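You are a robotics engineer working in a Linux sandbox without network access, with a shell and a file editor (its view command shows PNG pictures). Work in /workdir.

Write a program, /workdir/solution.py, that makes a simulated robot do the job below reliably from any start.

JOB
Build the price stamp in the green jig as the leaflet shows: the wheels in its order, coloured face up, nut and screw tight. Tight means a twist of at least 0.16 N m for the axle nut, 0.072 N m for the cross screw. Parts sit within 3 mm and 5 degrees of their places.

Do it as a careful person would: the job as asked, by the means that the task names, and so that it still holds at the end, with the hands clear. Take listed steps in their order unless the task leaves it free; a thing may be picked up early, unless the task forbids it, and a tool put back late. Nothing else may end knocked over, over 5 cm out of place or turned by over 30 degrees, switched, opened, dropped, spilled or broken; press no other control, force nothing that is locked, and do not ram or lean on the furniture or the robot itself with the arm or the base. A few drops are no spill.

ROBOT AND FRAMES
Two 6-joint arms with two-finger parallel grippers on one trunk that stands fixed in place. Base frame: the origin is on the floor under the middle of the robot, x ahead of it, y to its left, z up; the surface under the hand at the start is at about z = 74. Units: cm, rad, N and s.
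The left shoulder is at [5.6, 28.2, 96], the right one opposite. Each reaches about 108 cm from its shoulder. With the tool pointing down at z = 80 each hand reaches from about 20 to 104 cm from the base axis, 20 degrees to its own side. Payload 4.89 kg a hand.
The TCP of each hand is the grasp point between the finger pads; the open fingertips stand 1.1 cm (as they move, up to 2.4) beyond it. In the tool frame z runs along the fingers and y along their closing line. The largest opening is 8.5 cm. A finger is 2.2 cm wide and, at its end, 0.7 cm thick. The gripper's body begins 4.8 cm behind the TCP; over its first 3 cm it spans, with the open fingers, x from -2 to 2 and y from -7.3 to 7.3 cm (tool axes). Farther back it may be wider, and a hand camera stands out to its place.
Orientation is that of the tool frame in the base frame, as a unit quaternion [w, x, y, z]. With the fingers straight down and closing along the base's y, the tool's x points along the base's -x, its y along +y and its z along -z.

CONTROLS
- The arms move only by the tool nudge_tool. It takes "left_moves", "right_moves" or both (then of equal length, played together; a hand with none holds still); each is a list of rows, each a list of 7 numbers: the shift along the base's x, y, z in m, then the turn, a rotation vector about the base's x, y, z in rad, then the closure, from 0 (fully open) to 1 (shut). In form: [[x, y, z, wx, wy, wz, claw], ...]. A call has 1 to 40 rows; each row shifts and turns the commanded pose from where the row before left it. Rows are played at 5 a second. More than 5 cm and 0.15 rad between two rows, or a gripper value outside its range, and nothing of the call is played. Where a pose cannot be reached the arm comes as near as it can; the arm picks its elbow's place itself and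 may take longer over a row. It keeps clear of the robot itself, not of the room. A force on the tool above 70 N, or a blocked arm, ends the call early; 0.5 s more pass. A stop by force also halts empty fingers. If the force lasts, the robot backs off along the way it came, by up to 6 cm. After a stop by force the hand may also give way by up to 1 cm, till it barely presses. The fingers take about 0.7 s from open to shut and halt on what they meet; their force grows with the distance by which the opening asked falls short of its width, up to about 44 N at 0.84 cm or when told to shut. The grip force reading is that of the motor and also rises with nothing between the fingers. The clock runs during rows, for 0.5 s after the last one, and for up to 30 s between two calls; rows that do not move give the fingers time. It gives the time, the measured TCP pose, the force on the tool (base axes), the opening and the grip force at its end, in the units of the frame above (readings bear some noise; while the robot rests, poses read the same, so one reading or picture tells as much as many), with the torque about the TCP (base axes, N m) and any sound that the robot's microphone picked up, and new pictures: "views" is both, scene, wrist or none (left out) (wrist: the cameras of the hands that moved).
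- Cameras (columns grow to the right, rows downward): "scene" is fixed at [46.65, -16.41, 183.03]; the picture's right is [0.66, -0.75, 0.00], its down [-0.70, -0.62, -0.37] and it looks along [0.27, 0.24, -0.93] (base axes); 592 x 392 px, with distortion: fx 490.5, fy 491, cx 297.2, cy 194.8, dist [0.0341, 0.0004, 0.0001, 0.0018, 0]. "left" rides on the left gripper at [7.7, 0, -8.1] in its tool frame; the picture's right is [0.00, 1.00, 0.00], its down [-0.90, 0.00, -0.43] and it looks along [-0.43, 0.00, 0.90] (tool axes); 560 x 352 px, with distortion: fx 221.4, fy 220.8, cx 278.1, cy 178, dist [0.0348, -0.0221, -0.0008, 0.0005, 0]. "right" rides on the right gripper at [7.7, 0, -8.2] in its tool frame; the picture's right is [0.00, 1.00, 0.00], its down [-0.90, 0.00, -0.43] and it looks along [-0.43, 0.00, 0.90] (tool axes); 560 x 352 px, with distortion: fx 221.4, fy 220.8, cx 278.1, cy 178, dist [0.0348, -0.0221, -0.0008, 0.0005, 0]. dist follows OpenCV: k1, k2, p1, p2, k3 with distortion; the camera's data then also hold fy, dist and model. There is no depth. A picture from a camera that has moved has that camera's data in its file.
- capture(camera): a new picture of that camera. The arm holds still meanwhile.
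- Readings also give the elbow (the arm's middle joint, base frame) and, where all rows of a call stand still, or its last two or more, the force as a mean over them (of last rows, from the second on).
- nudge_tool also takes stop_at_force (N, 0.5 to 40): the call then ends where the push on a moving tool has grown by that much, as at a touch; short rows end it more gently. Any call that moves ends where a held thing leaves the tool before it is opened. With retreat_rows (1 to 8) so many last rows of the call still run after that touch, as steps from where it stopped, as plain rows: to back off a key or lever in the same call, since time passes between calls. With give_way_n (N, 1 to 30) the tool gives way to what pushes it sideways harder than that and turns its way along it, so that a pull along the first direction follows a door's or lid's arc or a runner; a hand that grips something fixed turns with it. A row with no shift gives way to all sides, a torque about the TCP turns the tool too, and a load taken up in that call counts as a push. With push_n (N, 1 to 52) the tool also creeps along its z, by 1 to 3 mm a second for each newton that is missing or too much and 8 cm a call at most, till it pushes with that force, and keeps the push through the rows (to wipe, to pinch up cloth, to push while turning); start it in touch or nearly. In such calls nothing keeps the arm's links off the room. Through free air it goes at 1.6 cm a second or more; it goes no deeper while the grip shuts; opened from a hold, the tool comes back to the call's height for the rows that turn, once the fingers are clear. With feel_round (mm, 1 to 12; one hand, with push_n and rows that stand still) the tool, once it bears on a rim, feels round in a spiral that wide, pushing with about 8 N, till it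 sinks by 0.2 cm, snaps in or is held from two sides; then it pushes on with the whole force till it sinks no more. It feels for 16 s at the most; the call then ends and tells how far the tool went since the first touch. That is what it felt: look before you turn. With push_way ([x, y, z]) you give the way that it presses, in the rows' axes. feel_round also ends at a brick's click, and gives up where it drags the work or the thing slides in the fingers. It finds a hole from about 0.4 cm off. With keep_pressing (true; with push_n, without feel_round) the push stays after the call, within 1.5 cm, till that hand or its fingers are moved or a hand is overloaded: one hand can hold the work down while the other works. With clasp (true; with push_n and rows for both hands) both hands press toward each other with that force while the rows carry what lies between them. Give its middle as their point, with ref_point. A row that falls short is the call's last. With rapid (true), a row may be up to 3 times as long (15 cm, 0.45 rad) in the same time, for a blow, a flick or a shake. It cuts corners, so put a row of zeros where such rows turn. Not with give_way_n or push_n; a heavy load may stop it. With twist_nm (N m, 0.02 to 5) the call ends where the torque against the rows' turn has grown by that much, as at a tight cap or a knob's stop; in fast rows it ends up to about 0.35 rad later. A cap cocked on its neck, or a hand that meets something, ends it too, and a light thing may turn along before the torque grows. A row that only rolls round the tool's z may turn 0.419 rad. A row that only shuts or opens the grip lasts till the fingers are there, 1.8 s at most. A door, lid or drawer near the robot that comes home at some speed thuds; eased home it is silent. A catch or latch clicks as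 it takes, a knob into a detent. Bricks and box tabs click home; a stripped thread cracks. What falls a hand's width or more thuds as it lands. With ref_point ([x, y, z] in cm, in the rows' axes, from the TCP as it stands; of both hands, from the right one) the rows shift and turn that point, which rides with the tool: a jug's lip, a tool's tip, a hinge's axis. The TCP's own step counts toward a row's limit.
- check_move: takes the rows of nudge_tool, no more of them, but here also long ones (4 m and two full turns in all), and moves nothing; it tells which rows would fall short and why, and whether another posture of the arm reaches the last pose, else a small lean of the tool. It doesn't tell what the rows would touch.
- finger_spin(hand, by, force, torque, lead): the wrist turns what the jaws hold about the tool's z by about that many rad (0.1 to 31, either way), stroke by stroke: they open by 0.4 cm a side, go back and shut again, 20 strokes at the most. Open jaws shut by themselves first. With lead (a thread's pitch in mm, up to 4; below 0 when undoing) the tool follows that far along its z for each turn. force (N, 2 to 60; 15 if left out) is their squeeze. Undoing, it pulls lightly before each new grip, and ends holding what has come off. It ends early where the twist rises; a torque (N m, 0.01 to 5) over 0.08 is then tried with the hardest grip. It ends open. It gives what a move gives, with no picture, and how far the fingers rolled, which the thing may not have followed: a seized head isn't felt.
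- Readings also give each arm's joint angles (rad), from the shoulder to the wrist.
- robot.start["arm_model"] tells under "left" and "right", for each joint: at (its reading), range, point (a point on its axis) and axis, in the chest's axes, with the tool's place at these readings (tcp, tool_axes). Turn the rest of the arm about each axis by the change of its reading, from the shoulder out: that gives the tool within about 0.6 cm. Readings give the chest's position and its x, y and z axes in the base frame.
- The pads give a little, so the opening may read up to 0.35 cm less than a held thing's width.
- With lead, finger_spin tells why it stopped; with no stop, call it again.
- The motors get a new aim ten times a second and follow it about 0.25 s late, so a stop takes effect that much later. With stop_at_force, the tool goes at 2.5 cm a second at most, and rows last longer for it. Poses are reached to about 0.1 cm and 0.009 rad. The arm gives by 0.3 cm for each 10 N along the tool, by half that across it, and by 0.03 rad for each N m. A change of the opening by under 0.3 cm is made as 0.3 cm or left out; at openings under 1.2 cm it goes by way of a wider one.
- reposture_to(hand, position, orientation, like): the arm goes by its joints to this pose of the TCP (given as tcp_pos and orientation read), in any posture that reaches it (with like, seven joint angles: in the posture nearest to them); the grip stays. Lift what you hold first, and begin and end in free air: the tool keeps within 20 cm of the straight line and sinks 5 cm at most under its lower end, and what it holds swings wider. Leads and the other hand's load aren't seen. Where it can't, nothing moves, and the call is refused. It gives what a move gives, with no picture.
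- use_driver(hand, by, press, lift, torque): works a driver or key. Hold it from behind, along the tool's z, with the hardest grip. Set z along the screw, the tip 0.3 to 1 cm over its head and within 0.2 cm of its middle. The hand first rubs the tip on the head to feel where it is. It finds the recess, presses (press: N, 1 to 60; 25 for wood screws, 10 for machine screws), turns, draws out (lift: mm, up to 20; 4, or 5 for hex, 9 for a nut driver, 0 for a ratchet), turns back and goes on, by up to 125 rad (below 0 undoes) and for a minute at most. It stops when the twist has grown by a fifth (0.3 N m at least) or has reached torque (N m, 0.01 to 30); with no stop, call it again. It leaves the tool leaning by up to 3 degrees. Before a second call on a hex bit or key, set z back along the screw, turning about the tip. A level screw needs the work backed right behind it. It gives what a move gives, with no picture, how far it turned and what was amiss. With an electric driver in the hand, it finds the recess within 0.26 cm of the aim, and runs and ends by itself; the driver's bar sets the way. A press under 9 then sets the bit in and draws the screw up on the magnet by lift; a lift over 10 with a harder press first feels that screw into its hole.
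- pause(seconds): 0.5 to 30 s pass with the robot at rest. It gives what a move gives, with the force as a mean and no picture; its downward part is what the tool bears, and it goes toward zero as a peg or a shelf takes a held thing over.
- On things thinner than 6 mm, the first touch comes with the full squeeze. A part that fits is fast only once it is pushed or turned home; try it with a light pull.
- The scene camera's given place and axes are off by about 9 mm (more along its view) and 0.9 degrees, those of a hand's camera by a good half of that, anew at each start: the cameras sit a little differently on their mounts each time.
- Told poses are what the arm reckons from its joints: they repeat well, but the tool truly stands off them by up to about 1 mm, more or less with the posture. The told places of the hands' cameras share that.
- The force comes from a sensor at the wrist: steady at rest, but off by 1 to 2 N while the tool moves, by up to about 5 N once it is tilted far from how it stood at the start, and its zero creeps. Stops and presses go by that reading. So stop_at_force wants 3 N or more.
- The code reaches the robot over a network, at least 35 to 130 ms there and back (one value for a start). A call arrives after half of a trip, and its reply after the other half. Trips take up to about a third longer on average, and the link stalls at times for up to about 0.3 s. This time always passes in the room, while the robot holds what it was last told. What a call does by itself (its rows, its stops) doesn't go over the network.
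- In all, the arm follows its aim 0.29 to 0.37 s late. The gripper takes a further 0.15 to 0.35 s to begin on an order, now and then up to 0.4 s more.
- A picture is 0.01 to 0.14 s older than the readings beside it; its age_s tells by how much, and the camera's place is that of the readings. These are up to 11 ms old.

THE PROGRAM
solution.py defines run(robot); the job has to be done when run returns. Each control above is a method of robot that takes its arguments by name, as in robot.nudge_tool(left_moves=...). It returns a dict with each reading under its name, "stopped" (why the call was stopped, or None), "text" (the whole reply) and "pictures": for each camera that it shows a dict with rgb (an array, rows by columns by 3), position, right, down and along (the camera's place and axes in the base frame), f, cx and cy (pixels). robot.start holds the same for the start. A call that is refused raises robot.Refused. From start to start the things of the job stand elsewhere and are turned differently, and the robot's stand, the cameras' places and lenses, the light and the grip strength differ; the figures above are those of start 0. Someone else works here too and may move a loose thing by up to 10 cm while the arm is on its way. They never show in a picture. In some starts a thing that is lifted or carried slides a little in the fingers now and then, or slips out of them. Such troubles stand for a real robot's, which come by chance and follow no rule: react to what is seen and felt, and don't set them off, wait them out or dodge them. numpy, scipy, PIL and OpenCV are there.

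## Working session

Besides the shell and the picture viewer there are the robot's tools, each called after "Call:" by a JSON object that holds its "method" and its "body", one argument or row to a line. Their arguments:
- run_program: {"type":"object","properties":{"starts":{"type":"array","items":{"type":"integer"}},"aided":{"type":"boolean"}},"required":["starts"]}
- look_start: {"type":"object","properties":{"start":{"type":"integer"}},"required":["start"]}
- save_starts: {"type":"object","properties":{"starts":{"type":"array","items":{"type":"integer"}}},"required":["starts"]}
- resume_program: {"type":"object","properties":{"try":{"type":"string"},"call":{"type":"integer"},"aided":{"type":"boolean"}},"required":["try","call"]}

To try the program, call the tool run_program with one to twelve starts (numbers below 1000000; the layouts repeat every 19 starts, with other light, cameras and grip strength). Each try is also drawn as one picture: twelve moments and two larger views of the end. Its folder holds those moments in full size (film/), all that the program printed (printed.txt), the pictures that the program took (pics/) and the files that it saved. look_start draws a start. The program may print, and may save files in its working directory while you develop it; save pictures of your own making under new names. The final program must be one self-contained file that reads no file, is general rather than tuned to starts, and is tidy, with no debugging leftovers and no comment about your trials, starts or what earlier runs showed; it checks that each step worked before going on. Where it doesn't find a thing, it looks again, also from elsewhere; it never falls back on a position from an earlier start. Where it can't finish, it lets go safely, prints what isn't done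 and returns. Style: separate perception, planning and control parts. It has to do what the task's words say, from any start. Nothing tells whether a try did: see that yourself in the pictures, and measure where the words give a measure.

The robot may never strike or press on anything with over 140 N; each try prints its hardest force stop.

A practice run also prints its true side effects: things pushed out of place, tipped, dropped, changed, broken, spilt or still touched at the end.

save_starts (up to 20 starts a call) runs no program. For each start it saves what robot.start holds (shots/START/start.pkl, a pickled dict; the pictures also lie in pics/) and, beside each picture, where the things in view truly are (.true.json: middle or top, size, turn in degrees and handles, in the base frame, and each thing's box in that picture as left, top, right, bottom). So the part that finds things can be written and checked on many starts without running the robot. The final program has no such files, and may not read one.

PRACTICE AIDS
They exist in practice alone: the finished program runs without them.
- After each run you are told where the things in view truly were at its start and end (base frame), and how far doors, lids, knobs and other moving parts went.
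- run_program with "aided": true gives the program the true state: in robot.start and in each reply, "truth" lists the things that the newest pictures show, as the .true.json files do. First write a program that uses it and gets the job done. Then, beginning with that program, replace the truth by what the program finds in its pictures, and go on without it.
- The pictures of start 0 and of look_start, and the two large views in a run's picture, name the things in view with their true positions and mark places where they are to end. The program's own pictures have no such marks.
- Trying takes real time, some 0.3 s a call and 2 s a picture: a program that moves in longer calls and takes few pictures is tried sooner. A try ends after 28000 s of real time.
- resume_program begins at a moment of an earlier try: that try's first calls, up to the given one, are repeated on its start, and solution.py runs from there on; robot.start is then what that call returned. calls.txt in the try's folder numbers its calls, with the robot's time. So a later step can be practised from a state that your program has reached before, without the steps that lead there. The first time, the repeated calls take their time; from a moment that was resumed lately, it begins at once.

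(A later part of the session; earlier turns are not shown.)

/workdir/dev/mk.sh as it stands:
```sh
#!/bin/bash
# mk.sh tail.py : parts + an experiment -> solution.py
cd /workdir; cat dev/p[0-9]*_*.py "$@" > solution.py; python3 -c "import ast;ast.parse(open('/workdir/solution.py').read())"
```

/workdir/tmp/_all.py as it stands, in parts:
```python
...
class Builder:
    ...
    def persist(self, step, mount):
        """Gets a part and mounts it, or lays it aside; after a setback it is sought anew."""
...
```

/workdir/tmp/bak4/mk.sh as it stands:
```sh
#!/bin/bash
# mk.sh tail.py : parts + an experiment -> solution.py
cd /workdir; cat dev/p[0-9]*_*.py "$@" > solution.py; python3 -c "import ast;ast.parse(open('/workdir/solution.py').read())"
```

```bash
cd /workdir; grep -n "STEP\|DROP\|drop" runs/049_start14/log.txt | tail -5; grep -A8 "#25[0-9] " runs/049_start14/log.txt | cut -c1-180 | head -40; sed -n 250,262p runs/049_start14/calls.txt | cut -c1-150; cat tmp/drop.py; ls tmp/res*.py; cat tmp/res.py 2>/dev/null
```

```text
44:   297 #154 STEP red wheel 
55:   372 #177 DROP red wheel  [12.29 -0.43 11.48]
56:   374 #178 STEP red wheel 
83:   591 #254 DROP red wheel  [-4.53 -3.34 11.46]
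85:   593 #255 STEP red wheel 
   579 #250   again [ 0.01  0.01 -0.01] s0.90
   582 #251     lower free [62.93 -2.45 76.4 ] over last 0.00 op 5.12
   582 #251   at [62.93 -2.45 76.4 ] h-29 t0
   585 #252   shut left 4.03 gf 44.5
   591 #254 DROP red wheel  [-4.53 -3.34 11.46]
   593 #255    TEXT heard: thud
   593 #255 STEP red wheel 
   602 #261  leads red wheel Wheel 2 [([77.0, 8.0], 0.09)] 1s
   602 #261  leads red wheel Upset 2 [([78.0, 9.0], 0.78), ([77.0, 9.0], 0.6), ([63.0, 14.0], 0.07), ([82.0, 9.0], 0.06)] 26s
   635 #265  seen red wheel 2 [77.71  8.32 75.9 ] y-5.3 l89.7 z [0.13 0.99 0.01] s0.72 [263, 265] | true type wheel [77.8, 8.7, 76.0] y-7.0 l90
   645 #269  seen red wheel 2 [77.73  8.31 75.89] y-5.5 l89.6 z [0.12 0.99 0.01] s0.72 [263, 265, 267, 269] | true type wheel [77.8, 8.7, 76.0] y-7.0 l90
   645 #269  grasp left [77.71 10.61 76.99] h-103 t42 w 4.0 STAGE leeway -0.30 1029 0.1s
   662 #274   again [ 0.07 -0.02  0.06] s0.68
   666 #275     lower touch [77.73 10.64 77.8 ] over last 0.81 op 5.41
   678 #282  seen red wheel 2 [77.73  8.32 75.94] y-5.5 l89.8 z [0.12 0.99 0.  ] s0.71 [280, 282] | true type wheel [77.8, 8.7, 76.0] y-7.0 l90
250 578.9 s capture
251 582.5 s nudge_tool
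252 585.0 s nudge_tool
253 586.8 s nudge_tool
254 591.0 s nudge_tool
255 592.7 s nudge_tool
256 593.7 s nudge_tool
257 595.7 s nudge_tool
258 598.7 s nudge_tool
259 598.8 s capture
260 602.0 s nudge_tool
261 602.1 s capture
262 631.7 s nudge_tool


# ---- drop practice (not part of the final program)
import os, glob, random
PLANS={'A':[('axle plate',5,1),('handle block',5,0)],
       'B':[('axle plate',0,1),('handle block',8,0)],
       'C':[('axle plate',0,1),('handle block',0,1),(2,3,1),(3,2,1),(4,3,1),(5,3,0)],
       'D':[('axle plate',0,1),('handle block',0,1),('cover plate',5,0),('axle nut',4,0)],
       'E':[('axle plate',0,1),('handle block',0,1),('screwdriver',3,0),('cross screw',5,0)]}
def _assemble(b):
    key=np.round(list(b.left.robot.start['left_tcp_pos'])+list(b.left.robot.start['right_tcp_pos']),2).tolist()
    name,plan=WHO[str(key)]
    rng=random.Random(name*100+SEED)
    LOG('PLAN',name,plan)
    def dropper(step,arm):
        for _ in range(50):
            if step.end_on: hover=arm.tool.copy(); at_hover=False
            else: hover=step.hover(b.plate,step.goal(b.plate,arm.load.frame)); at_hover=rng.random()<0.25
            goal=hover
            if not at_hover:
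                x,y=rng.uniform(-6.5,16.5),rng.uniform(-6.5,4)
                goal=pose(hover[:3,3],rot(EZ*rad(rng.uniform(-40,40)))@hover[:3,:3])
                mid=Body(arm.load.shape,goal@arm.load.frame).middle
                goal=shifted(goal,(apply(b.room.jig.frame,(x,y,0))-mid)*(1,1,0)-EZ*10)
                goal=arm.rig.raised(goal)
            if b.room.admits(arm.rig,goal): break
        b.pilot.travel(arm,goal)
        lost=arm.tool@arm.load.frame
        LOG('DROP',step.kind.name,'hover' if at_hover else '',apply(inverse(b.room.jig.frame),Body(arm.load.shape,lost).middle))
        arm.release()
        b.scout.falls[step.kind]=lost
    steps=list(b.steps)
    for what,n,fit_it in PLANS[plan]:
        step=steps[what] if isinstance(what,int) else next(s for s in steps if s.kind.name==what)
        b.steps=steps[steps.index(step):]
        try:
            for k in range(n): b.persist(step,dropper)
            b.persist(step,b.mount if fit_it else None)
            LOG('DONE',step.kind.name)
        except Setback as e:
            print('FAIL',step.kind.name,e)
            if fit_it: return
            b.unchecked=None
Builder.assemble=_assemble
tmp/res.py

RESUME='/workdir/runs/043_start86/ck0543.pkl'
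```

```bash
cd /workdir; grep -B30 -A25 "would not go in" runs/049_start16/log.txt | cut -c1-170 | head -90
```

```text
   349 #218     lower touch [74.84  4.21 81.94] over last 0.48 op 2.6
   356 #223     lower touch [74.81  4.39 81.91] over last 0.45 op 2.6
   363 #229     lower touch [74.92  4.23 81.94] over last 0.48 op 2.6
   370 #233   held 233 [ 0.1  -0.06  0.01] [ 0.67  1.84 -0.09] s0.72
   370 #233   stamp [-0.   -0.06  0.  ] s0.99
   370 #233   goal [74.86  4.33 81.47] h-89 t5 seat [74.91  4.19 75.36] y-89.5 l0.0
   376 #238     lower touch [74.92  4.3  82.96] over last 1.49 op 2.6
   384 #244     lower touch [75.03  4.34 82.96] over last 1.49 op 2.6
   391 #250     lower touch [74.74  4.32 82.95] over last 1.48 op 2.6
   395 #253     lower touch [74.99  4.38 82.96] over last 1.49 op 2.6
   403 #259     lower touch [74.89  4.14 82.95] over last 1.48 op 2.6
   412 #265     lower touch [74.79  4.43 81.78] over last 0.31 op 2.6
   416 #268     lower touch [74.86  4.45 81.76] over last 0.29 op 2.6
   423 #273     lower touch [74.7   4.43 81.76] over last 0.29 op 2.6
   430 #279     lower touch [74.86  4.53 81.74] over last 0.27 op 2.6
   438 #285     lower touch [74.79  4.41 81.78] over last 0.31 op 2.6
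   445 #291     lower touch [74.65  4.48 81.77] over last 0.30 op 2.6
   449 #294     lower touch [74.83  4.41 81.78] over last 0.31 op 2.6
   456 #300     lower touch [74.85  4.57 81.76] over last 0.29 op 2.6
   464 #306     lower touch [74.67  4.4  81.8 ] over last 0.33 op 2.6
   472 #312     lower touch [74.78  4.5  81.78] over last 0.31 op 2.6
   479 #318     lower touch [74.78  4.37 81.85] over last 0.38 op 2.6
   486 #324     lower touch [74.74  4.51 81.81] over last 0.34 op 2.6
   494 #330     lower touch [74.83  4.38 81.84] over last 0.37 op 2.6
   501 #336     lower touch [74.89  4.42 81.82] over last 0.35 op 2.6
   508 #342     lower touch [74.66  4.5  81.79] over last 0.32 op 2.6
   512 #345     lower touch [74.86  4.55 81.82] over last 0.35 op 2.6
   520 #351     lower touch [74.77  4.37 81.82] over last 0.35 op 2.6
   527 #357     lower touch [74.78  4.52 81.86] over last 0.39 op 2.6
   534 #363     lower touch [74.85  4.4  81.83] over last 0.36 op 2.6
   535 #364 PRINT handle block: it would not go in; trying again
   535 #364  lay at [60.62  0.99 80.35] h-60 t13 0.5s
   547 #367     lower touch [60.66  1.02 80.73] over last 0.38 op 2.6
   560 #375  seen handle block 1 [59.92  2.57 74.54] y-60.1 l17.6 z [ 0.15 -0.26  0.95] s0.90 [373, 375] | true handle block [61.8, -0.9, 76.5] y-60.0 l18
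   560 #375  grasp right [60.8   1.   80.23] h-60 t18 w 2.6 direct leeway 3.27 58 0.1s
   571 #380   again [ 0.04 -0.06 -0.04] s0.87
   576 #381     lower free [60.86  0.99 80.24] over last 0.01 op 4.52
   576 #381   at [60.86  0.99 80.24] h-60 t18
   578 #382   shut right 2.6 gf 30.9
   586 #386   held 386 [-0.1  -0.02 -0.  ] [ 0.37 -0.07  0.26] s0.89
   586 #386   stamp [ 0.03 -0.05  0.  ] s0.96
   586 #386   goal [74.89  4.27 81.36] h-90 t1 seat [74.92  4.21 75.36] y-89.9 l0.0
   596 #391     lower touch [74.91  4.28 81.44] over last 0.08 op 2.6
   609 #399   check [74.96  4.27 75.45] y-90.0 l0.4 off [-0.02  0.08  0.1 ] s0.84 [397, 399] | true handle block [74.9, 1.1, 78.5] y-90.0 l0
   609 #399 DONE handle block
   609 #399 STEP red wheel 
   609 #399  leads red wheel Wheel 12 [([52.0, 12.0], 0.71), ([66.0, -31.0], 0.2), ([65.0, -29.0], 0.0), ([67.0, -34.0], 0.0)] 3s
   622 #404  seen red wheel 1 [51.87 11.94 74.  ] y24.1 l0.0 z [-0.  0.  1.] s0.81 [402, 404] | true type wheel [51.9, 11.9, 74.4] y-83.0 l0
   622 #404  grasp left [51.87 11.94 76.4 ] h-21 t0 w 3.95 direct leeway 0.89 7 0.5s
   633 #409   again [ 0.02  0.05 -0.01] s0.88
   637 #410     lower free [51.89 11.87 76.42] over last 0.02 op 5.12
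   637 #410   at [51.89 11.87 76.42] h-21 t0
   639 #411   shut left 4.08 gf 30.8
   645 #413 DROP red wheel  [-3.66 -3.84 11.44]
   647 #414    TEXT heard: thud
   647 #414 STEP red wheel 
```

```bash
cd /workdir; cat > tmp/res.py <<'E'

RESUME='/workdir/runs/049_start14/ck0255.pkl'
Builder.assemble=lambda b: b.persist(b.steps[0], b.mount)
E
dev/mk.sh tmp/dbg.py tmp/res.py
```

```text
(no output)
```

Call:
{"method": "resume_program", "body": {
  "try": "049_start14",
  "call": 255,
  "aided": true
}}

```text
start 14: the program ran to its end; ended at 836 s after 99 calls; force stops 0; side effects: none; picture: runs/050_start14/film.png
truly, at the start (base frame, cm): axle plate middle [69.9, -29.6, 78.7], turned 66.0 degrees; handle block middle [70.7, -6.8, 76.5], turned -126.0 degrees; cover plate middle [62.3, -22.4, 75.5], turned -101.0 degrees; type wheel middle [65.2, 5.1, 74.4], turned 87.0 degrees; spacer middle [86.8, 31.6, 75.5], turned -89.0 degrees; type wheel middle [69.9, 44.4, 74.4], turned 145.0 degrees; spacer middle [86.9, 25.8, 75.5], turned -89.0 degrees; type wheel middle [105.0, 32.2, 74.4], turned 57.0 degrees; spacer middle [86.9, 20.0, 75.5], turned -89.0 degrees; type wheel middle [76.6, 13.2, 74.9], turned -32.0 degrees; spacer middle [87.0, 14.2, 75.5], turned -89.0 degrees; type wheel middle [61.4, 13.6, 74.4], turned 72.0 degrees; axle nut middle [78.1, -27.1, 75.2], turned -84.0 degrees; cross screw middle [63.3, -40.1, 74.9], turned -122.0 degrees; frame tray middle [67.5, -30.0, 75.1], turned -101.0 degrees; stubby screwdriver middle [60.2, -33.7, 76.1], turned -101.0 degrees
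truly, at the end (base frame, cm): axle plate middle [79.8, 1.2, 79.2], turned -90.0 degrees; handle block middle [79.8, -4.0, 78.5], turned -90.0 degrees; cover plate middle [62.3, -22.4, 75.5], turned -101.0 degrees; type wheel middle [79.8, 3.4, 75.8], turned 96.0 degrees; spacer middle [86.8, 31.6, 75.5], turned -89.0 degrees; type wheel middle [69.9, 44.4, 74.4], turned 145.0 degrees; spacer middle [86.9, 25.8, 75.5], turned -89.0 degrees; type wheel middle [105.0, 32.2, 74.4], turned 57.0 degrees; spacer middle [86.9, 20.0, 75.5], turned -89.0 degrees; type wheel middle [76.6, 13.2, 74.9], turned -32.0 degrees; spacer middle [87.0, 14.2, 75.5], turned -89.0 degrees; type wheel middle [61.4, 13.6, 74.4], turned 72.0 degrees; axle nut middle [78.1, -27.1, 75.2], turned -84.0 degrees; cross screw middle [63.3, -40.2, 74.8], turned -69.0 degrees; stubby screwdriver middle [60.2, -33.7, 76.1], turned -101.0 degrees; frame tray middle [67.5, -30.0, 75.1], turned -101.0 degrees
built
```

```bash
cd /workdir; dev/mk.sh; awk 'length>120' solution.py | wc -l; tail -12 solution.py; python3 -m pyflakes solution.py 2>&1 | head; grep -n "open(\|pickle\|truth" solution.py; cp solution.py tmp/solution_051.py; mkdir -p tmp/bak6; cp dev/p*.py tmp/bak6/
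```

```text
0
                self.pilot.park(arm)


def run(robot):
    builder = Builder(robot)
    try:
        builder.prepare()
        builder.assemble()
        print("The stamp is built.")
    except Exception as trouble:
        print(f"Stopped: {trouble}. Not done: {builder.left_to_do()}.")
    builder.stand_back()
python3.13: No module named pyflakes
```

Call:
{"method": "run_program", "body": {
  "starts": [130,131,132,133,134,135,136,137,138,139,140,141]
}}

```text
start 130: the program ran to its end; ended at 1889 s after 845 calls; force stops 0; side effects: none; picture: runs/051_start130/film.png
truly, at the start (base frame, cm): axle plate middle [87.6, -28.0, 78.2], turned -86.0 degrees; handle block middle [60.7, -3.5, 76.5], turned -24.0 degrees; cover plate middle [63.8, -20.6, 75.5], turned -83.0 degrees; type wheel middle [51.9, 11.9, 74.4], turned -83.0 degrees; spacer middle [81.6, 40.4, 75.5], turned -88.0 degrees; type wheel middle [68.7, 22.8, 74.9], turned 81.0 degrees; spacer middle [81.8, 34.6, 75.5], turned -88.0 degrees; type wheel middle [57.0, 36.3, 74.4], turned -44.0 degrees; spacer middle [82.1, 28.8, 75.5], turned -88.0 degrees; type wheel middle [83.8, 12.9, 74.4], turned 62.0 degrees; spacer middle [82.3, 23.0, 75.5], turned -88.0 degrees; type wheel middle [97.1, 35.8, 74.4], turned -153.0 degrees; axle nut middle [84.8, -7.9, 74.7], turned 152.0 degrees; cross screw middle [67.4, -21.8, 74.9], turned 74.0 degrees; type wheel tray middle [74.3, 31.4, 74.8], turned -88.0 degrees; stubby screwdriver middle [65.3, -32.0, 76.1], turned -83.0 degrees
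truly, at the end (base frame, cm): axle plate middle [74.8, 6.2, 79.2], turned -90.0 degrees; handle block middle [74.8, 1.1, 78.5], turned -91.0 degrees; cover plate middle [74.8, 6.2, 81.8], turned -91.0 degrees; type wheel middle [74.8, 8.5, 75.8], turned -156.0 degrees; type wheel middle [74.8, 8.5, 77.1], turned 43.0 degrees; type wheel middle [74.8, 8.5, 78.4], turned -116.0 degrees; type wheel middle [74.8, 8.5, 81.0], turned 53.0 degrees; type wheel middle [74.8, 8.5, 79.7], turned 61.0 degrees; axle nut middle [74.8, 8.5, 82.7], turned 92.0 degrees; cross screw middle [74.8, 4.2, 81.5], turned -122.0 degrees; stubby screwdriver middle [65.4, -31.9, 76.1], turned -83.0 degrees; frame tray middle [71.1, -26.2, 75.1], turned -83.0 degrees; letter s block middle [67.0, -52.9, 75.7], turned -94.0 degrees; type wheel tray middle [74.3, 31.4, 74.8], turned -88.0 degrees; letter y block middle [67.0, -58.3, 75.7], turned -90.0 degrees
The stamp is built.

start 131: the program ran to its end; ended at 701 s after 290 calls; force stops 0; side effects: none; picture: runs/051_start131/film.png
truly, at the start (base frame, cm): axle plate middle [55.8, -24.2, 78.7], turned 119.0 degrees; handle block middle [69.8, -25.0, 76.7], turned -133.0 degrees; cover plate middle [47.2, -19.0, 75.5], turned -69.0 degrees; type wheel middle [60.3, 18.7, 74.9], turned 147.0 degrees; spacer middle [76.4, 34.2, 75.5], turned -90.0 degrees; type wheel middle [66.7, 43.0, 74.4], turned -179.0 degrees; spacer middle [76.4, 28.4, 75.5], turned -90.0 degrees; type wheel middle [77.9, -9.2, 74.4], turned -81.0 degrees; spacer middle [76.4, 22.6, 75.5], turned -90.0 degrees; type wheel middle [88.2, 37.1, 74.4], turned 30.0 degrees; spacer middle [76.4, 16.8, 75.5], turned -90.0 degrees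; type wheel middle [39.6, 19.7, 74.4], turned 70.0 degrees; axle nut middle [59.5, -13.1, 75.2], turned -70.0 degrees; cross screw middle [77.1, -49.0, 74.3], turned -81.0 degrees; stubby screwdriver middle [51.4, -29.7, 76.1], turned -69.0 degrees; frame tray middle [55.6, -22.7, 75.1], turned -69.0 degrees
truly, at the end (base frame, cm): axle plate middle [50.9, -26.9, 77.3], turned 116.0 degrees; handle block middle [69.8, -25.0, 76.7], turned -133.0 degrees; cover plate middle [47.2, -19.0, 75.5], turned -69.0 degrees; type wheel middle [60.3, 18.7, 74.9], turned 147.0 degrees; spacer middle [76.4, 34.2, 75.5], turned -90.0 degrees; type wheel middle [66.7, 43.0, 74.4], turned -179.0 degrees; spacer middle [76.4, 28.4, 75.5], turned -90.0 degrees; type wheel middle [77.9, -9.2, 74.4], turned -81.0 degrees; spacer middle [76.4, 22.6, 75.5], turned -90.0 degrees; type wheel middle [88.2, 37.1, 74.4], turned 30.0 degrees; spacer middle [76.4, 16.8, 75.5], turned -90.0 degrees; type wheel middle [39.6, 19.7, 74.4], turned 70.0 degrees; axle nut middle [59.5, -13.1, 75.2], turned -70.0 degrees; stubby screwdriver middle [51.2, -29.8, 76.2], turned -69.0 degrees; frame tray middle [55.6, -22.7, 75.1], turned -69.0 degrees; type wheel tray middle [68.8, 25.5, 74.8], turned -90.0 degrees
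axle plate: it slipped out of the fingers; trying again
Stopped: no axle plate was found. Not done: axle plate, handle block, red wheel, spacer, blue wheel, spacer, blue wheel, spacer, yellow wheel, spacer, yellow wheel, cover plate, axle nut, cross screw, screwdriver, squaring the handle.

start 132: the program ran to its end; ended at 2189 s after 1001 calls; force stops 0; side effects: none; picture: runs/051_start132/film.png
truly, at the start (base frame, cm): axle plate middle [89.8, -29.0, 78.2], turned 129.0 degrees; handle block middle [80.8, -3.5, 76.9], turned 134.0 degrees; cover plate middle [67.3, -16.0, 75.5], turned -90.0 degrees; type wheel middle [54.4, 8.9, 74.4], turned 38.0 degrees; spacer middle [78.3, 42.4, 75.5], turned -96.0 degrees; type wheel middle [97.6, 38.4, 74.4], turned -126.0 degrees; spacer middle [77.7, 36.6, 75.5], turned -96.0 degrees; type wheel middle [83.6, 13.8, 74.4], turned 97.0 degrees; spacer middle [77.1, 30.9, 75.5], turned -96.0 degrees; type wheel middle [66.2, -2.1, 74.4], turned -153.0 degrees; spacer middle [76.4, 25.1, 75.5], turned -96.0 degrees; type wheel middle [64.3, 15.3, 74.4], turned 65.0 degrees; axle nut middle [55.9, 2.0, 74.7], turned -158.0 degrees; stubby screwdriver middle [67.3, -27.5, 76.1], turned -90.0 degrees; frame tray middle [73.8, -22.5, 75.1], turned -90.0 degrees; type wheel tray middle [69.8, 34.6, 74.8], turned -96.0 degrees
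truly, at the end (base frame, cm): axle plate middle [74.8, 6.2, 79.2], turned -91.0 degrees; handle block middle [74.8, 1.1, 78.5], turned -91.0 degrees; cover plate middle [74.8, 6.2, 81.8], turned -90.0 degrees; type wheel middle [74.9, 8.5, 75.8], turned -11.0 degrees; type wheel middle [74.8, 8.5, 78.4], turned 110.0 degrees; type wheel middle [74.9, 8.5, 77.1], turned 18.0 degrees; type wheel middle [74.8, 8.5, 81.0], turned 157.0 degrees; type wheel middle [74.8, 8.5, 79.7], turned 25.0 degrees; axle nut middle [74.8, 8.5, 82.7], turned 179.0 degrees; cross screw middle [74.8, 4.2, 81.5], turned 126.0 degrees; stubby screwdriver middle [67.4, -27.5, 76.1], turned -91.0 degrees; type wheel tray middle [69.8, 34.6, 74.8], turned -96.0 degrees; letter s block middle [67.0, -52.9, 75.7], turned -94.0 degrees; frame tray middle [73.8, -22.5, 75.1], turned -90.0 degrees; letter y block middle [67.0, -58.3, 75.7], turned -90.0 degrees
cross screw: it would not go in; trying again
The stamp is built.

start 133: the program ran to its end; ended at 1579 s after 762 calls; force stops 0; side effects: none; picture: runs/051_start133/film.png
truly, at the start (base frame, cm): axle plate middle [66.3, 1.4, 78.2], turned 71.0 degrees; handle block middle [78.2, -40.8, 76.5], turned 143.0 degrees; cover plate middle [72.3, -16.0, 75.5], turned -90.0 degrees; type wheel middle [54.4, 20.3, 74.4], turned -22.0 degrees; spacer middle [86.4, 39.2, 75.5], turned -90.0 degrees; type wheel middle [86.4, 13.9, 74.4], turned -33.0 degrees; spacer middle [86.4, 33.4, 75.5], turned -90.0 degrees; type wheel middle [64.8, 10.4, 74.4], turned -62.0 degrees; spacer middle [86.4, 27.6, 75.5], turned -90.0 degrees; type wheel middle [75.6, 25.6, 74.9], turned 166.0 degrees; spacer middle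 [86.4, 21.8, 75.5], turned -90.0 degrees; type wheel middle [77.1, 38.5, 74.9], turned -127.0 degrees; axle nut middle [98.8, -22.4, 74.7], turned 62.0 degrees; cross screw middle [78.6, -8.4, 74.3], turned -65.0 degrees; type wheel tray middle [78.8, 30.5, 74.8], turned -90.0 degrees; stubby screwdriver middle [72.3, -27.5, 76.1], turned -90.0 degrees
truly, at the end (base frame, cm): axle plate middle [79.8, 6.2, 79.2], turned -89.0 degrees; handle block middle [80.0, 1.0, 78.5], turned -88.0 degrees; cover plate middle [79.8, 6.2, 81.8], turned -89.0 degrees; type wheel middle [79.7, 8.5, 77.1], turned -100.0 degrees; type wheel middle [79.8, 8.4, 79.7], turned 40.0 degrees; type wheel middle [79.8, 8.4, 81.0], turned 67.0 degrees; axle nut middle [79.8, 8.5, 82.7], turned 10.0 degrees; stubby screwdriver middle [72.3, -27.5, 76.1], turned -90.0 degrees; letter s block middle [72.0, -52.9, 75.7], turned -94.0 degrees
Stopped: no cross screw was found. Not done: cross screw, screwdriver, squaring the handle.

start 134: the program ran to its end; ended at 2659 s after 1313 calls; force stops 0; side effects: none; picture: runs/051_start134/film.png
truly, at the start (base frame, cm): axle plate middle [74.8, -13.3, 78.7], turned -76.0 degrees; handle block middle [54.1, 2.8, 76.5], turned -123.0 degrees; cover plate middle [69.3, -8.6, 75.5], turned -91.0 degrees; type wheel middle [84.0, 12.5, 74.4], turned 117.0 degrees; spacer middle [81.4, 44.2, 75.5], turned -90.0 degrees; type wheel middle [100.1, 37.2, 74.4], turned 114.0 degrees; spacer middle [81.4, 38.4, 75.5], turned -90.0 degrees; type wheel middle [64.8, 12.6, 74.4], turned -137.0 degrees; spacer middle [81.4, 32.6, 75.5], turned -90.0 degrees; type wheel middle [66.5, 34.4, 74.9], turned -14.0 degrees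; spacer middle [81.4, 26.8, 75.5], turned -90.0 degrees; type wheel middle [80.2, 56.9, 74.4], turned -114.0 degrees; axle nut middle [80.3, -33.6, 74.7], turned -59.0 degrees; cross screw middle [59.2, -32.3, 74.3], turned 126.0 degrees; stubby screwdriver middle [69.1, -20.1, 76.1], turned -91.0 degrees; frame tray middle [75.7, -15.3, 75.1], turned -91.0 degrees
truly, at the end (base frame, cm): axle plate middle [74.8, 11.2, 79.2], turned -91.0 degrees; handle block middle [74.8, 6.1, 78.5], turned -91.0 degrees; cover plate middle [74.8, 11.2, 81.8], turned -89.0 degrees; type wheel middle [74.8, 13.5, 75.8], turned 100.0 degrees; type wheel middle [74.9, 13.5, 78.4], turned -26.0 degrees; type wheel middle [74.8, 13.5, 77.1], turned -173.0 degrees; type wheel middle [74.8, 13.5, 79.7], turned -126.0 degrees; type wheel middle [74.8, 13.5, 81.0], turned 80.0 degrees; axle nut middle [74.8, 13.5, 82.7], turned -117.0 degrees; cross screw middle [74.8, 9.2, 81.5], turned 105.0 degrees; letter s block middle [67.0, -47.9, 75.7], turned -94.0 degrees; stubby screwdriver middle [68.7, -20.2, 76.1], turned -93.0 degrees; letter y block middle [67.0, -53.3, 75.7], turned -90.0 degrees; type wheel tray middle [73.8, 35.5, 74.8], turned -90.0 degrees; letter t block middle [73.8, -47.9, 75.7], turned -86.0 degrees; letter h block middle [67.0, -58.7, 75.7], turned -86.0 degrees
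handle block: it has shifted in the fingers; trying again
cross screw: it would not go in; trying again
screwdriver: it slipped out of the fingers; trying again
The stamp is built.

start 135: the program ran to its end; ended at 2225 s after 945 calls; force stops 0; side effects: none; picture: runs/051_start135/film.png
truly, at the start (base frame, cm): axle plate middle [65.0, -15.8, 78.7], turned -78.0 degrees; handle block middle [75.6, 14.8, 76.9], turned -148.0 degrees; cover plate middle [58.8, -16.8, 75.5], turned -78.0 degrees; type wheel middle [62.5, 33.2, 74.9], turned 91.0 degrees; spacer middle [76.4, 44.2, 75.5], turned -90.0 degrees; type wheel middle [44.2, 24.1, 74.4], turned 119.0 degrees; spacer middle [76.4, 38.4, 75.5], turned -90.0 degrees; type wheel middle [51.8, 14.4, 74.4], turned -161.0 degrees; spacer middle [76.4, 32.6, 75.5], turned -90.0 degrees; type wheel middle [60.3, 16.1, 74.4], turned -137.0 degrees; spacer middle [76.4, 26.8, 75.5], turned -90.0 degrees; type wheel middle [81.8, 56.7, 74.4], turned -13.0 degrees; axle nut middle [60.9, 1.8, 74.7], turned 110.0 degrees; cross screw middle [93.0, -16.5, 74.4], turned -12.0 degrees; stubby screwdriver middle [61.1, -28.1, 76.1], turned -78.0 degrees; frame tray middle [66.5, -21.8, 75.1], turned -78.0 degrees
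truly, at the end (base frame, cm): axle plate middle [69.8, 11.2, 79.2], turned -91.0 degrees; handle block middle [69.8, 6.1, 78.5], turned -90.0 degrees; cover plate middle [69.8, 11.2, 81.8], turned -90.0 degrees; type wheel middle [69.8, 13.4, 75.8], turned 52.0 degrees; type wheel middle [69.9, 13.5, 78.4], turned 17.0 degrees; type wheel middle [69.8, 13.5, 77.1], turned -169.0 degrees; type wheel middle [69.9, 13.5, 81.0], turned 140.0 degrees; type wheel middle [69.8, 13.5, 79.7], turned 173.0 degrees; axle nut middle [69.8, 13.5, 82.7], turned 73.0 degrees; cross screw middle [69.8, 9.2, 81.5], turned 92.0 degrees; stubby screwdriver middle [61.2, -28.1, 76.1], turned -80.0 degrees; letter s block middle [62.0, -47.9, 75.7], turned -94.0 degrees; frame tray middle [66.5, -21.8, 75.1], turned -78.0 degrees; type wheel tray middle [68.8, 35.5, 74.8], turned -90.0 degrees; letter y block middle [62.0, -53.3, 75.7], turned -90.0 degrees; letter t block middle [68.8, -47.9, 75.7], turned -86.0 degrees
red wheel: it is no longer where it was seen; trying again
cross screw: it slipped out of the fingers; trying again
The stamp is built.

start 136: the program ran to its end; ended at 1923 s after 770 calls; force stops 0; side effects: none; picture: runs/051_start136/film.png
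truly, at the start (base frame, cm): axle plate middle [54.9, -10.2, 78.2], turned -164.0 degrees; handle block middle [73.6, -28.8, 77.0], turned -119.0 degrees; cover plate middle [63.5, -16.6, 75.5], turned -92.0 degrees; type wheel middle [86.1, 39.3, 74.4], turned -48.0 degrees; spacer middle [73.6, 44.0, 75.5], turned -89.0 degrees; type wheel middle [74.7, 20.1, 74.4], turned -73.0 degrees; spacer middle [73.7, 38.2, 75.5], turned -89.0 degrees; type wheel middle [51.7, -1.1, 74.4], turned 88.0 degrees; spacer middle [73.8, 32.4, 75.5], turned -89.0 degrees; type wheel middle [59.8, 1.4, 74.4], turned -148.0 degrees; spacer middle [73.9, 26.6, 75.5], turned -89.0 degrees; type wheel middle [52.4, 9.5, 74.4], turned -82.0 degrees; axle nut middle [65.9, -41.8, 74.7], turned -29.0 degrees; cross screw middle [67.1, -27.8, 74.8], turned -111.0 degrees; type wheel tray middle [66.2, 35.2, 74.8], turned -89.0 degrees; stubby screwdriver middle [63.0, -28.1, 76.1], turned -92.0 degrees
truly, at the end (base frame, cm): axle plate middle [69.8, 6.2, 79.2], turned -91.0 degrees; handle block middle [69.8, 1.1, 78.5], turned -90.0 degrees; cover plate middle [69.8, 6.2, 81.8], turned -93.0 degrees; type wheel middle [69.9, 8.5, 75.8], turned -100.0 degrees; type wheel middle [69.8, 8.5, 78.4], turned -91.0 degrees; type wheel middle [69.8, 8.5, 77.1], turned 13.0 degrees; type wheel middle [69.9, 8.5, 81.0], turned 48.0 degrees; type wheel middle [69.9, 8.5, 79.7], turned 137.0 degrees; axle nut middle [69.8, 8.5, 82.7], turned -17.0 degrees; cross screw middle [69.8, 4.2, 81.5], turned -101.0 degrees; stubby screwdriver middle [63.3, -28.1, 76.1], turned -95.0 degrees; type wheel tray middle [66.2, 35.2, 74.8], turned -89.0 degrees; letter s block middle [62.0, -52.9,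 75.7], turned -94.0 degrees; frame tray middle [69.7, -23.4, 75.1], turned -92.0 degrees; letter y block middle [62.0, -58.3, 75.7], turned -90.0 degrees; letter t block middle [68.8, -52.9, 75.7], turned -86.0 degrees
yellow wheel: it has shifted in the fingers; trying again
The stamp is built.

start 137: the program ran to its end; ended at 1838 s after 810 calls; force stops 0; side effects: none; picture: runs/051_start137/film.png
truly, at the start (base frame, cm): axle plate middle [83.4, -7.4, 78.2], turned -171.0 degrees; handle block middle [88.6, -41.4, 76.5], turned -157.0 degrees; cover plate middle [67.3, -16.0, 75.5], turned -90.0 degrees; type wheel middle [56.4, 2.5, 74.4], turned -20.0 degrees; spacer middle [81.4, 39.2, 75.5], turned -90.0 degrees; type wheel middle [60.0, 31.8, 74.4], turned -67.0 degrees; spacer middle [81.4, 33.4, 75.5], turned -90.0 degrees; type wheel middle [95.9, 39.6, 74.4], turned 175.0 degrees; spacer middle [81.4, 27.6, 75.5], turned -90.0 degrees; type wheel middle [82.8, 49.1, 74.4], turned -124.0 degrees; spacer middle [81.4, 21.8, 75.5], turned -90.0 degrees; type wheel middle [54.8, 38.3, 74.4], turned -83.0 degrees; axle nut middle [58.1, -11.2, 74.7], turned -156.0 degrees; cross screw middle [90.6, -24.9, 74.4], turned -159.0 degrees; stubby screwdriver middle [67.3, -27.5, 76.1], turned -90.0 degrees; frame tray middle [73.8, -22.5, 75.1], turned -90.0 degrees
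truly, at the end (base frame, cm): axle plate middle [74.8, 6.2, 79.2], turned -90.0 degrees; handle block middle [74.9, 1.1, 78.5], turned -90.0 degrees; cover plate middle [74.8, 6.2, 81.8], turned -90.0 degrees; type wheel middle [74.9, 8.5, 75.8], turned 130.0 degrees; type wheel middle [74.8, 8.5, 77.1], turned -147.0 degrees; type wheel middle [74.8, 8.6, 78.4], turned 74.0 degrees; type wheel middle [74.8, 8.5, 81.0], turned 145.0 degrees; type wheel middle [74.8, 8.5, 79.7], turned -161.0 degrees; axle nut middle [74.8, 8.5, 82.7], turned -176.0 degrees; cross screw middle [74.9, 4.2, 81.5], turned -121.0 degrees; stubby screwdriver middle [67.5, -27.5, 76.1], turned -91.0 degrees; letter s block middle [67.0, -52.9, 75.7], turned -94.0 degrees; type wheel tray middle [73.8, 30.5, 74.8], turned -90.0 degrees; frame tray middle [73.8, -22.5, 75.1], turned -90.0 degrees; letter y block middle [67.0, -58.3, 75.7], turned -90.0 degrees
spacer: it has shifted in the fingers; trying again
yellow wheel: it slipped out of the fingers; trying again
The stamp is built.

start 138: the program ran to its end; ended at 1805 s after 772 calls; force stops 0; side effects: none; picture: runs/051_start138/film.png
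truly, at the start (base frame, cm): axle plate middle [78.4, -5.3, 78.2], turned -30.0 degrees; handle block middle [60.1, -1.1, 76.5], turned -71.0 degrees; cover plate middle [56.6, -18.8, 75.5], turned -90.0 degrees; type wheel middle [70.2, 26.5, 74.9], turned -92.0 degrees; spacer middle [77.4, 34.9, 75.5], turned -92.0 degrees; type wheel middle [71.4, 49.6, 74.4], turned -158.0 degrees; spacer middle [77.1, 29.1, 75.5], turned -92.0 degrees; type wheel middle [45.9, 17.1, 74.4], turned 89.0 degrees; spacer middle [76.9, 23.4, 75.5], turned -92.0 degrees; type wheel middle [66.0, 34.0, 74.9], turned 87.0 degrees; spacer middle [76.7, 17.6, 75.5], turned -92.0 degrees; type wheel middle [81.8, 45.8, 74.4], turned -119.0 degrees; axle nut middle [69.1, -36.9, 75.2], turned -88.0 degrees; cross screw middle [77.9, -30.0, 74.4], turned -50.0 degrees; stubby screwdriver middle [56.5, -30.3, 76.1], turned -90.0 degrees; type wheel tray middle [69.4, 26.5, 74.8], turned -92.0 degrees
truly, at the end (base frame, cm): axle plate middle [69.8, 6.2, 79.2], turned -90.0 degrees; handle block middle [69.8, 1.1, 78.5], turned -90.0 degrees; cover plate middle [69.8, 6.2, 81.8], turned -90.0 degrees; type wheel middle [69.8, 8.5, 75.8], turned 161.0 degrees; type wheel middle [69.8, 8.4, 78.4], turned 60.0 degrees; type wheel middle [69.8, 8.5, 77.1], turned 13.0 degrees; type wheel middle [69.8, 8.5, 81.0], turned -25.0 degrees; type wheel middle [69.8, 8.5, 79.7], turned 92.0 degrees; axle nut middle [69.8, 8.5, 82.7], turned 3.0 degrees; cross screw middle [69.9, 4.2, 81.5], turned -142.0 degrees; stubby screwdriver middle [56.5, -30.2, 76.1], turned -92.0 degrees; frame tray middle [63.1, -25.3, 75.1], turned -90.0 degrees; letter s block middle [62.0, -52.9, 75.7], turned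 -94.0 degrees; type wheel tray middle [69.4, 26.5, 74.8], turned -92.0 degrees; letter y block middle [62.0, -58.3, 75.7], turned -90.0 degrees
The stamp is built.

start 139: the program ran to its end; ended at 2029 s after 955 calls; force stops 0; side effects: none; picture: runs/051_start139/film.png
truly, at the start (base frame, cm): axle plate middle [66.1, -22.8, 78.7], turned 76.0 degrees; handle block middle [60.0, -3.3, 76.9], turned -19.0 degrees; cover plate middle [58.6, -21.7, 75.5], turned -92.0 degrees; type wheel middle [72.5, 7.5, 74.4], turned -36.0 degrees; spacer middle [71.4, 34.2, 75.5], turned -90.0 degrees; type wheel middle [50.7, 4.5, 74.4], turned 115.0 degrees; spacer middle [71.4, 28.4, 75.5], turned -90.0 degrees; type wheel middle [91.2, 31.8, 74.4], turned 105.0 degrees; spacer middle [71.4, 22.6, 75.5], turned -90.0 degrees; type wheel middle [42.0, 8.8, 74.4], turned 120.0 degrees; spacer middle [71.4, 16.8, 75.5], turned -90.0 degrees; type wheel middle [83.5, 40.7, 74.4], turned 40.0 degrees; axle nut middle [45.7, -6.8, 74.7], turned 61.0 degrees; cross screw middle [66.5, -47.1, 74.3], turned 167.0 degrees; stubby screwdriver middle [58.3, -33.2, 76.1], turned -92.0 degrees; frame tray middle [64.9, -28.4, 75.1], turned -92.0 degrees
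truly, at the end (base frame, cm): axle plate middle [64.8, 1.2, 79.2], turned -90.0 degrees; handle block middle [64.8, -4.0, 78.5], turned -91.0 degrees; cover plate middle [64.8, 1.2, 81.8], turned -90.0 degrees; type wheel middle [64.8, 3.5, 75.8], turned -116.0 degrees; type wheel middle [64.8, 3.4, 77.1], turned -12.0 degrees; type wheel middle [64.8, 3.5, 78.4], turned 15.0 degrees; type wheel middle [64.8, 3.4, 79.7], turned 64.0 degrees; type wheel middle [64.8, 3.5, 81.0], turned -74.0 degrees; axle nut middle [64.8, 3.5, 82.7], turned -51.0 degrees; cross screw middle [64.9, -0.8, 81.5], turned -149.0 degrees; stubby screwdriver middle [58.2, -33.3, 76.1], turned -94.0 degrees; type wheel tray middle [63.8, 25.5, 74.8], turned -90.0 degrees; frame tray middle [64.9, -28.4, 75.1], turned -92.0 degrees; letter s block middle [57.0, -57.9, 75.7], turned -94.0 degrees; letter t block middle [63.8, -57.9, 75.7], turned -86.0 degrees; letter y block middle [57.0, -63.3, 75.7], turned -90.0 degrees
yellow wheel: it is no longer where it was seen; trying again
The stamp is built.

start 140: the program ran to its end; ended at 1639 s after 672 calls; force stops 0; side effects: none; picture: runs/051_start140/film.png
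truly, at the start (base frame, cm): axle plate middle [76.0, -16.6, 78.7], turned -14.0 degrees; handle block middle [57.0, -15.3, 76.9], turned -74.0 degrees; cover plate middle [62.8, -17.0, 75.5], turned -93.0 degrees; type wheel middle [72.4, 29.1, 74.9], turned 108.0 degrees; spacer middle [81.9, 36.7, 75.5], turned -85.0 degrees; type wheel middle [85.0, -0.1, 74.4], turned -97.0 degrees; spacer middle [82.4, 31.0, 75.5], turned -85.0 degrees; type wheel middle [76.5, 17.7, 74.9], turned 15.0 degrees; spacer middle [82.9, 25.2, 75.5], turned -85.0 degrees; type wheel middle [65.1, -2.2, 74.4], turned 105.0 degrees; spacer middle [83.5, 19.4, 75.5], turned -85.0 degrees; type wheel middle [65.1, 7.5, 74.4], turned -146.0 degrees; axle nut middle [75.8, -28.8, 75.2], turned -43.0 degrees; cross screw middle [61.9, -45.0, 74.3], turned 129.0 degrees; stubby screwdriver middle [62.1, -28.5, 76.1], turned -93.0 degrees; frame tray middle [68.9, -23.9, 75.1], turned -93.0 degrees
truly, at the end (base frame, cm): axle plate middle [74.8, 1.2, 79.2], turned -90.0 degrees; handle block middle [74.9, -3.9, 78.5], turned -90.0 degrees; cover plate middle [74.8, 1.2, 81.8], turned -90.0 degrees; type wheel middle [74.9, 3.5, 75.8], turned 32.0 degrees; type wheel middle [74.9, 3.5, 78.4], turned -138.0 degrees; type wheel middle [74.9, 3.5, 77.1], turned 13.0 degrees; type wheel middle [74.9, 3.5, 81.0], turned 28.0 degrees; type wheel middle [74.9, 3.5, 79.7], turned 112.0 degrees; axle nut middle [74.8, 3.5, 82.7], turned -73.0 degrees; cross screw middle [74.9, -0.8, 81.5], turned -133.0 degrees; stubby screwdriver middle [62.2, -28.7, 76.1], turned -95.0 degrees; frame tray middle [68.9, -23.9, 75.1], turned -93.0 degrees; type wheel tray middle [75.1, 27.4, 74.8], turned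 -85.0 degrees; letter s block middle [67.0, -57.9, 75.7], turned -94.0 degrees
The stamp is built.

start 141: the program ran to its end; ended at 1841 s after 801 calls; force stops 0; side effects: none; picture: runs/051_start141/film.png
truly, at the start (base frame, cm): axle plate middle [74.5, -14.7, 78.2], turned -169.0 degrees; handle block middle [56.2, -25.8, 77.5], turned 22.0 degrees; cover plate middle [46.1, -24.0, 75.5], turned -80.0 degrees; type wheel middle [55.8, 0.8, 74.4], turned -51.0 degrees; spacer middle [61.2, 33.2, 75.5], turned -90.0 degrees; type wheel middle [68.7, 38.0, 74.4], turned 41.0 degrees; spacer middle [61.2, 27.4, 75.5], turned -90.0 degrees; type wheel middle [45.6, 4.1, 74.4], turned -48.0 degrees; spacer middle [61.1, 21.6, 75.5], turned -90.0 degrees; type wheel middle [45.7, 21.7, 74.9], turned 29.0 degrees; spacer middle [61.1, 15.8, 75.5], turned -90.0 degrees; type wheel middle [73.7, -1.7, 74.4], turned 87.0 degrees; axle nut middle [52.3, -5.6, 74.7], turned -129.0 degrees; cross screw middle [60.5, -20.3, 74.8], turned -85.0 degrees; frame tray middle [53.7, -29.3, 75.1], turned -80.0 degrees; stubby screwdriver middle [48.1, -35.3, 76.1], turned -80.0 degrees
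truly, at the end (base frame, cm): axle plate middle [64.8, 1.2, 79.2], turned -90.0 degrees; handle block middle [64.9, -3.9, 78.5], turned -90.0 degrees; cover plate middle [64.8, 1.2, 81.8], turned -89.0 degrees; type wheel middle [64.8, 3.5, 75.8], turned -160.0 degrees; type wheel middle [64.8, 3.5, 78.4], turned -38.0 degrees; type wheel middle [64.8, 3.5, 77.1], turned -102.0 degrees; type wheel middle [64.9, 3.5, 79.7], turned -85.0 degrees; type wheel middle [64.8, 3.5, 81.0], turned 101.0 degrees; axle nut middle [64.8, 3.5, 82.7], turned 163.0 degrees; cross screw middle [64.9, -0.8, 81.5], turned -120.0 degrees; stubby screwdriver middle [48.2, -35.3, 76.1], turned -82.0 degrees; frame tray middle [53.6, -29.3, 75.1], turned -80.0 degrees; type wheel tray middle [53.6, 24.5, 74.8], turned -90.0 degrees; letter s block middle [57.0, -57.9, 75.7], turned -94.0 degrees; letter t block middle [63.8, -57.9, 75.7], turned -86.0 degrees; letter y block middle [57.0, -63.3, 75.7], turned -90.0 degrees
cover plate: it slipped out of the fingers; trying again
The stamp is built.
```

```bash
cd /workdir; ls runs/051_start131 runs/051_start131/pics | head -30; ls runs/051_start131/pics | wc -l; sed -n 76,125p runs/051_start131/calls.txt | tr '\n' ';'
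```

```text
runs/051_start131:
calls.txt
film
film.png
pics
printed.txt
solution.py

runs/051_start131/pics:
000_left.json
000_left.png
000_right.json
000_right.png
000_scene.json
000_scene.png
003_left.json
003_left.png
006_left.json
006_left.png
009_right.json
009_right.png
012_right.json
012_right.png
015_right.json
015_right.png
017_right.json
017_right.png
019_right.json
019_right.png
022_right.json
270
76 139.2 s capture;77 142.3 s nudge_tool;78 142.4 s capture;79 146.0 s nudge_tool;80 146.1 s capture;81 149.2 s nudge_tool;82 149.3 s capture;83 156.6 s nudge_tool;84 158.7 s nudge_tool;85 159.8 s nudge_tool;86 160.8 s nudge_tool;87 161.9 s nudge_tool;88 163.1 s nudge_tool;89 164.1 s nudge_tool;90 164.2 s capture;91 169.0 s nudge_tool;92 170.9 s nudge_tool;93 172.6 s nudge_tool;94 174.1 s nudge_tool;95 176.0 s nudge_tool;96 176.9 s nudge_tool;97 179.0 s nudge_tool;98 182.7 s nudge_tool;99 182.8 s capture;100 185.9 s nudge_tool;101 186.0 s capture;102 192.4 s nudge_tool;103 192.5 s capture;104 195.6 s nudge_tool;105 195.7 s capture;106 201.4 s nudge_tool;107 201.5 s capture;108 204.7 s nudge_tool;109 204.8 s capture;110 211.3 s nudge_tool;111 211.4 s capture;112 214.5 s nudge_tool;113 214.6 s capture;114 221.9 s nudge_tool;115 222.0 s capture;116 225.1 s nudge_tool;117 225.2 s capture;118 257.9 s nudge_tool;119 258.0 s capture;120 261.1 s nudge_tool;121 261.2 s capture;122 267.2 s nudge_tool;123 267.3 s capture;124 270.4 s nudge_tool;125 270.5 s capture;
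```

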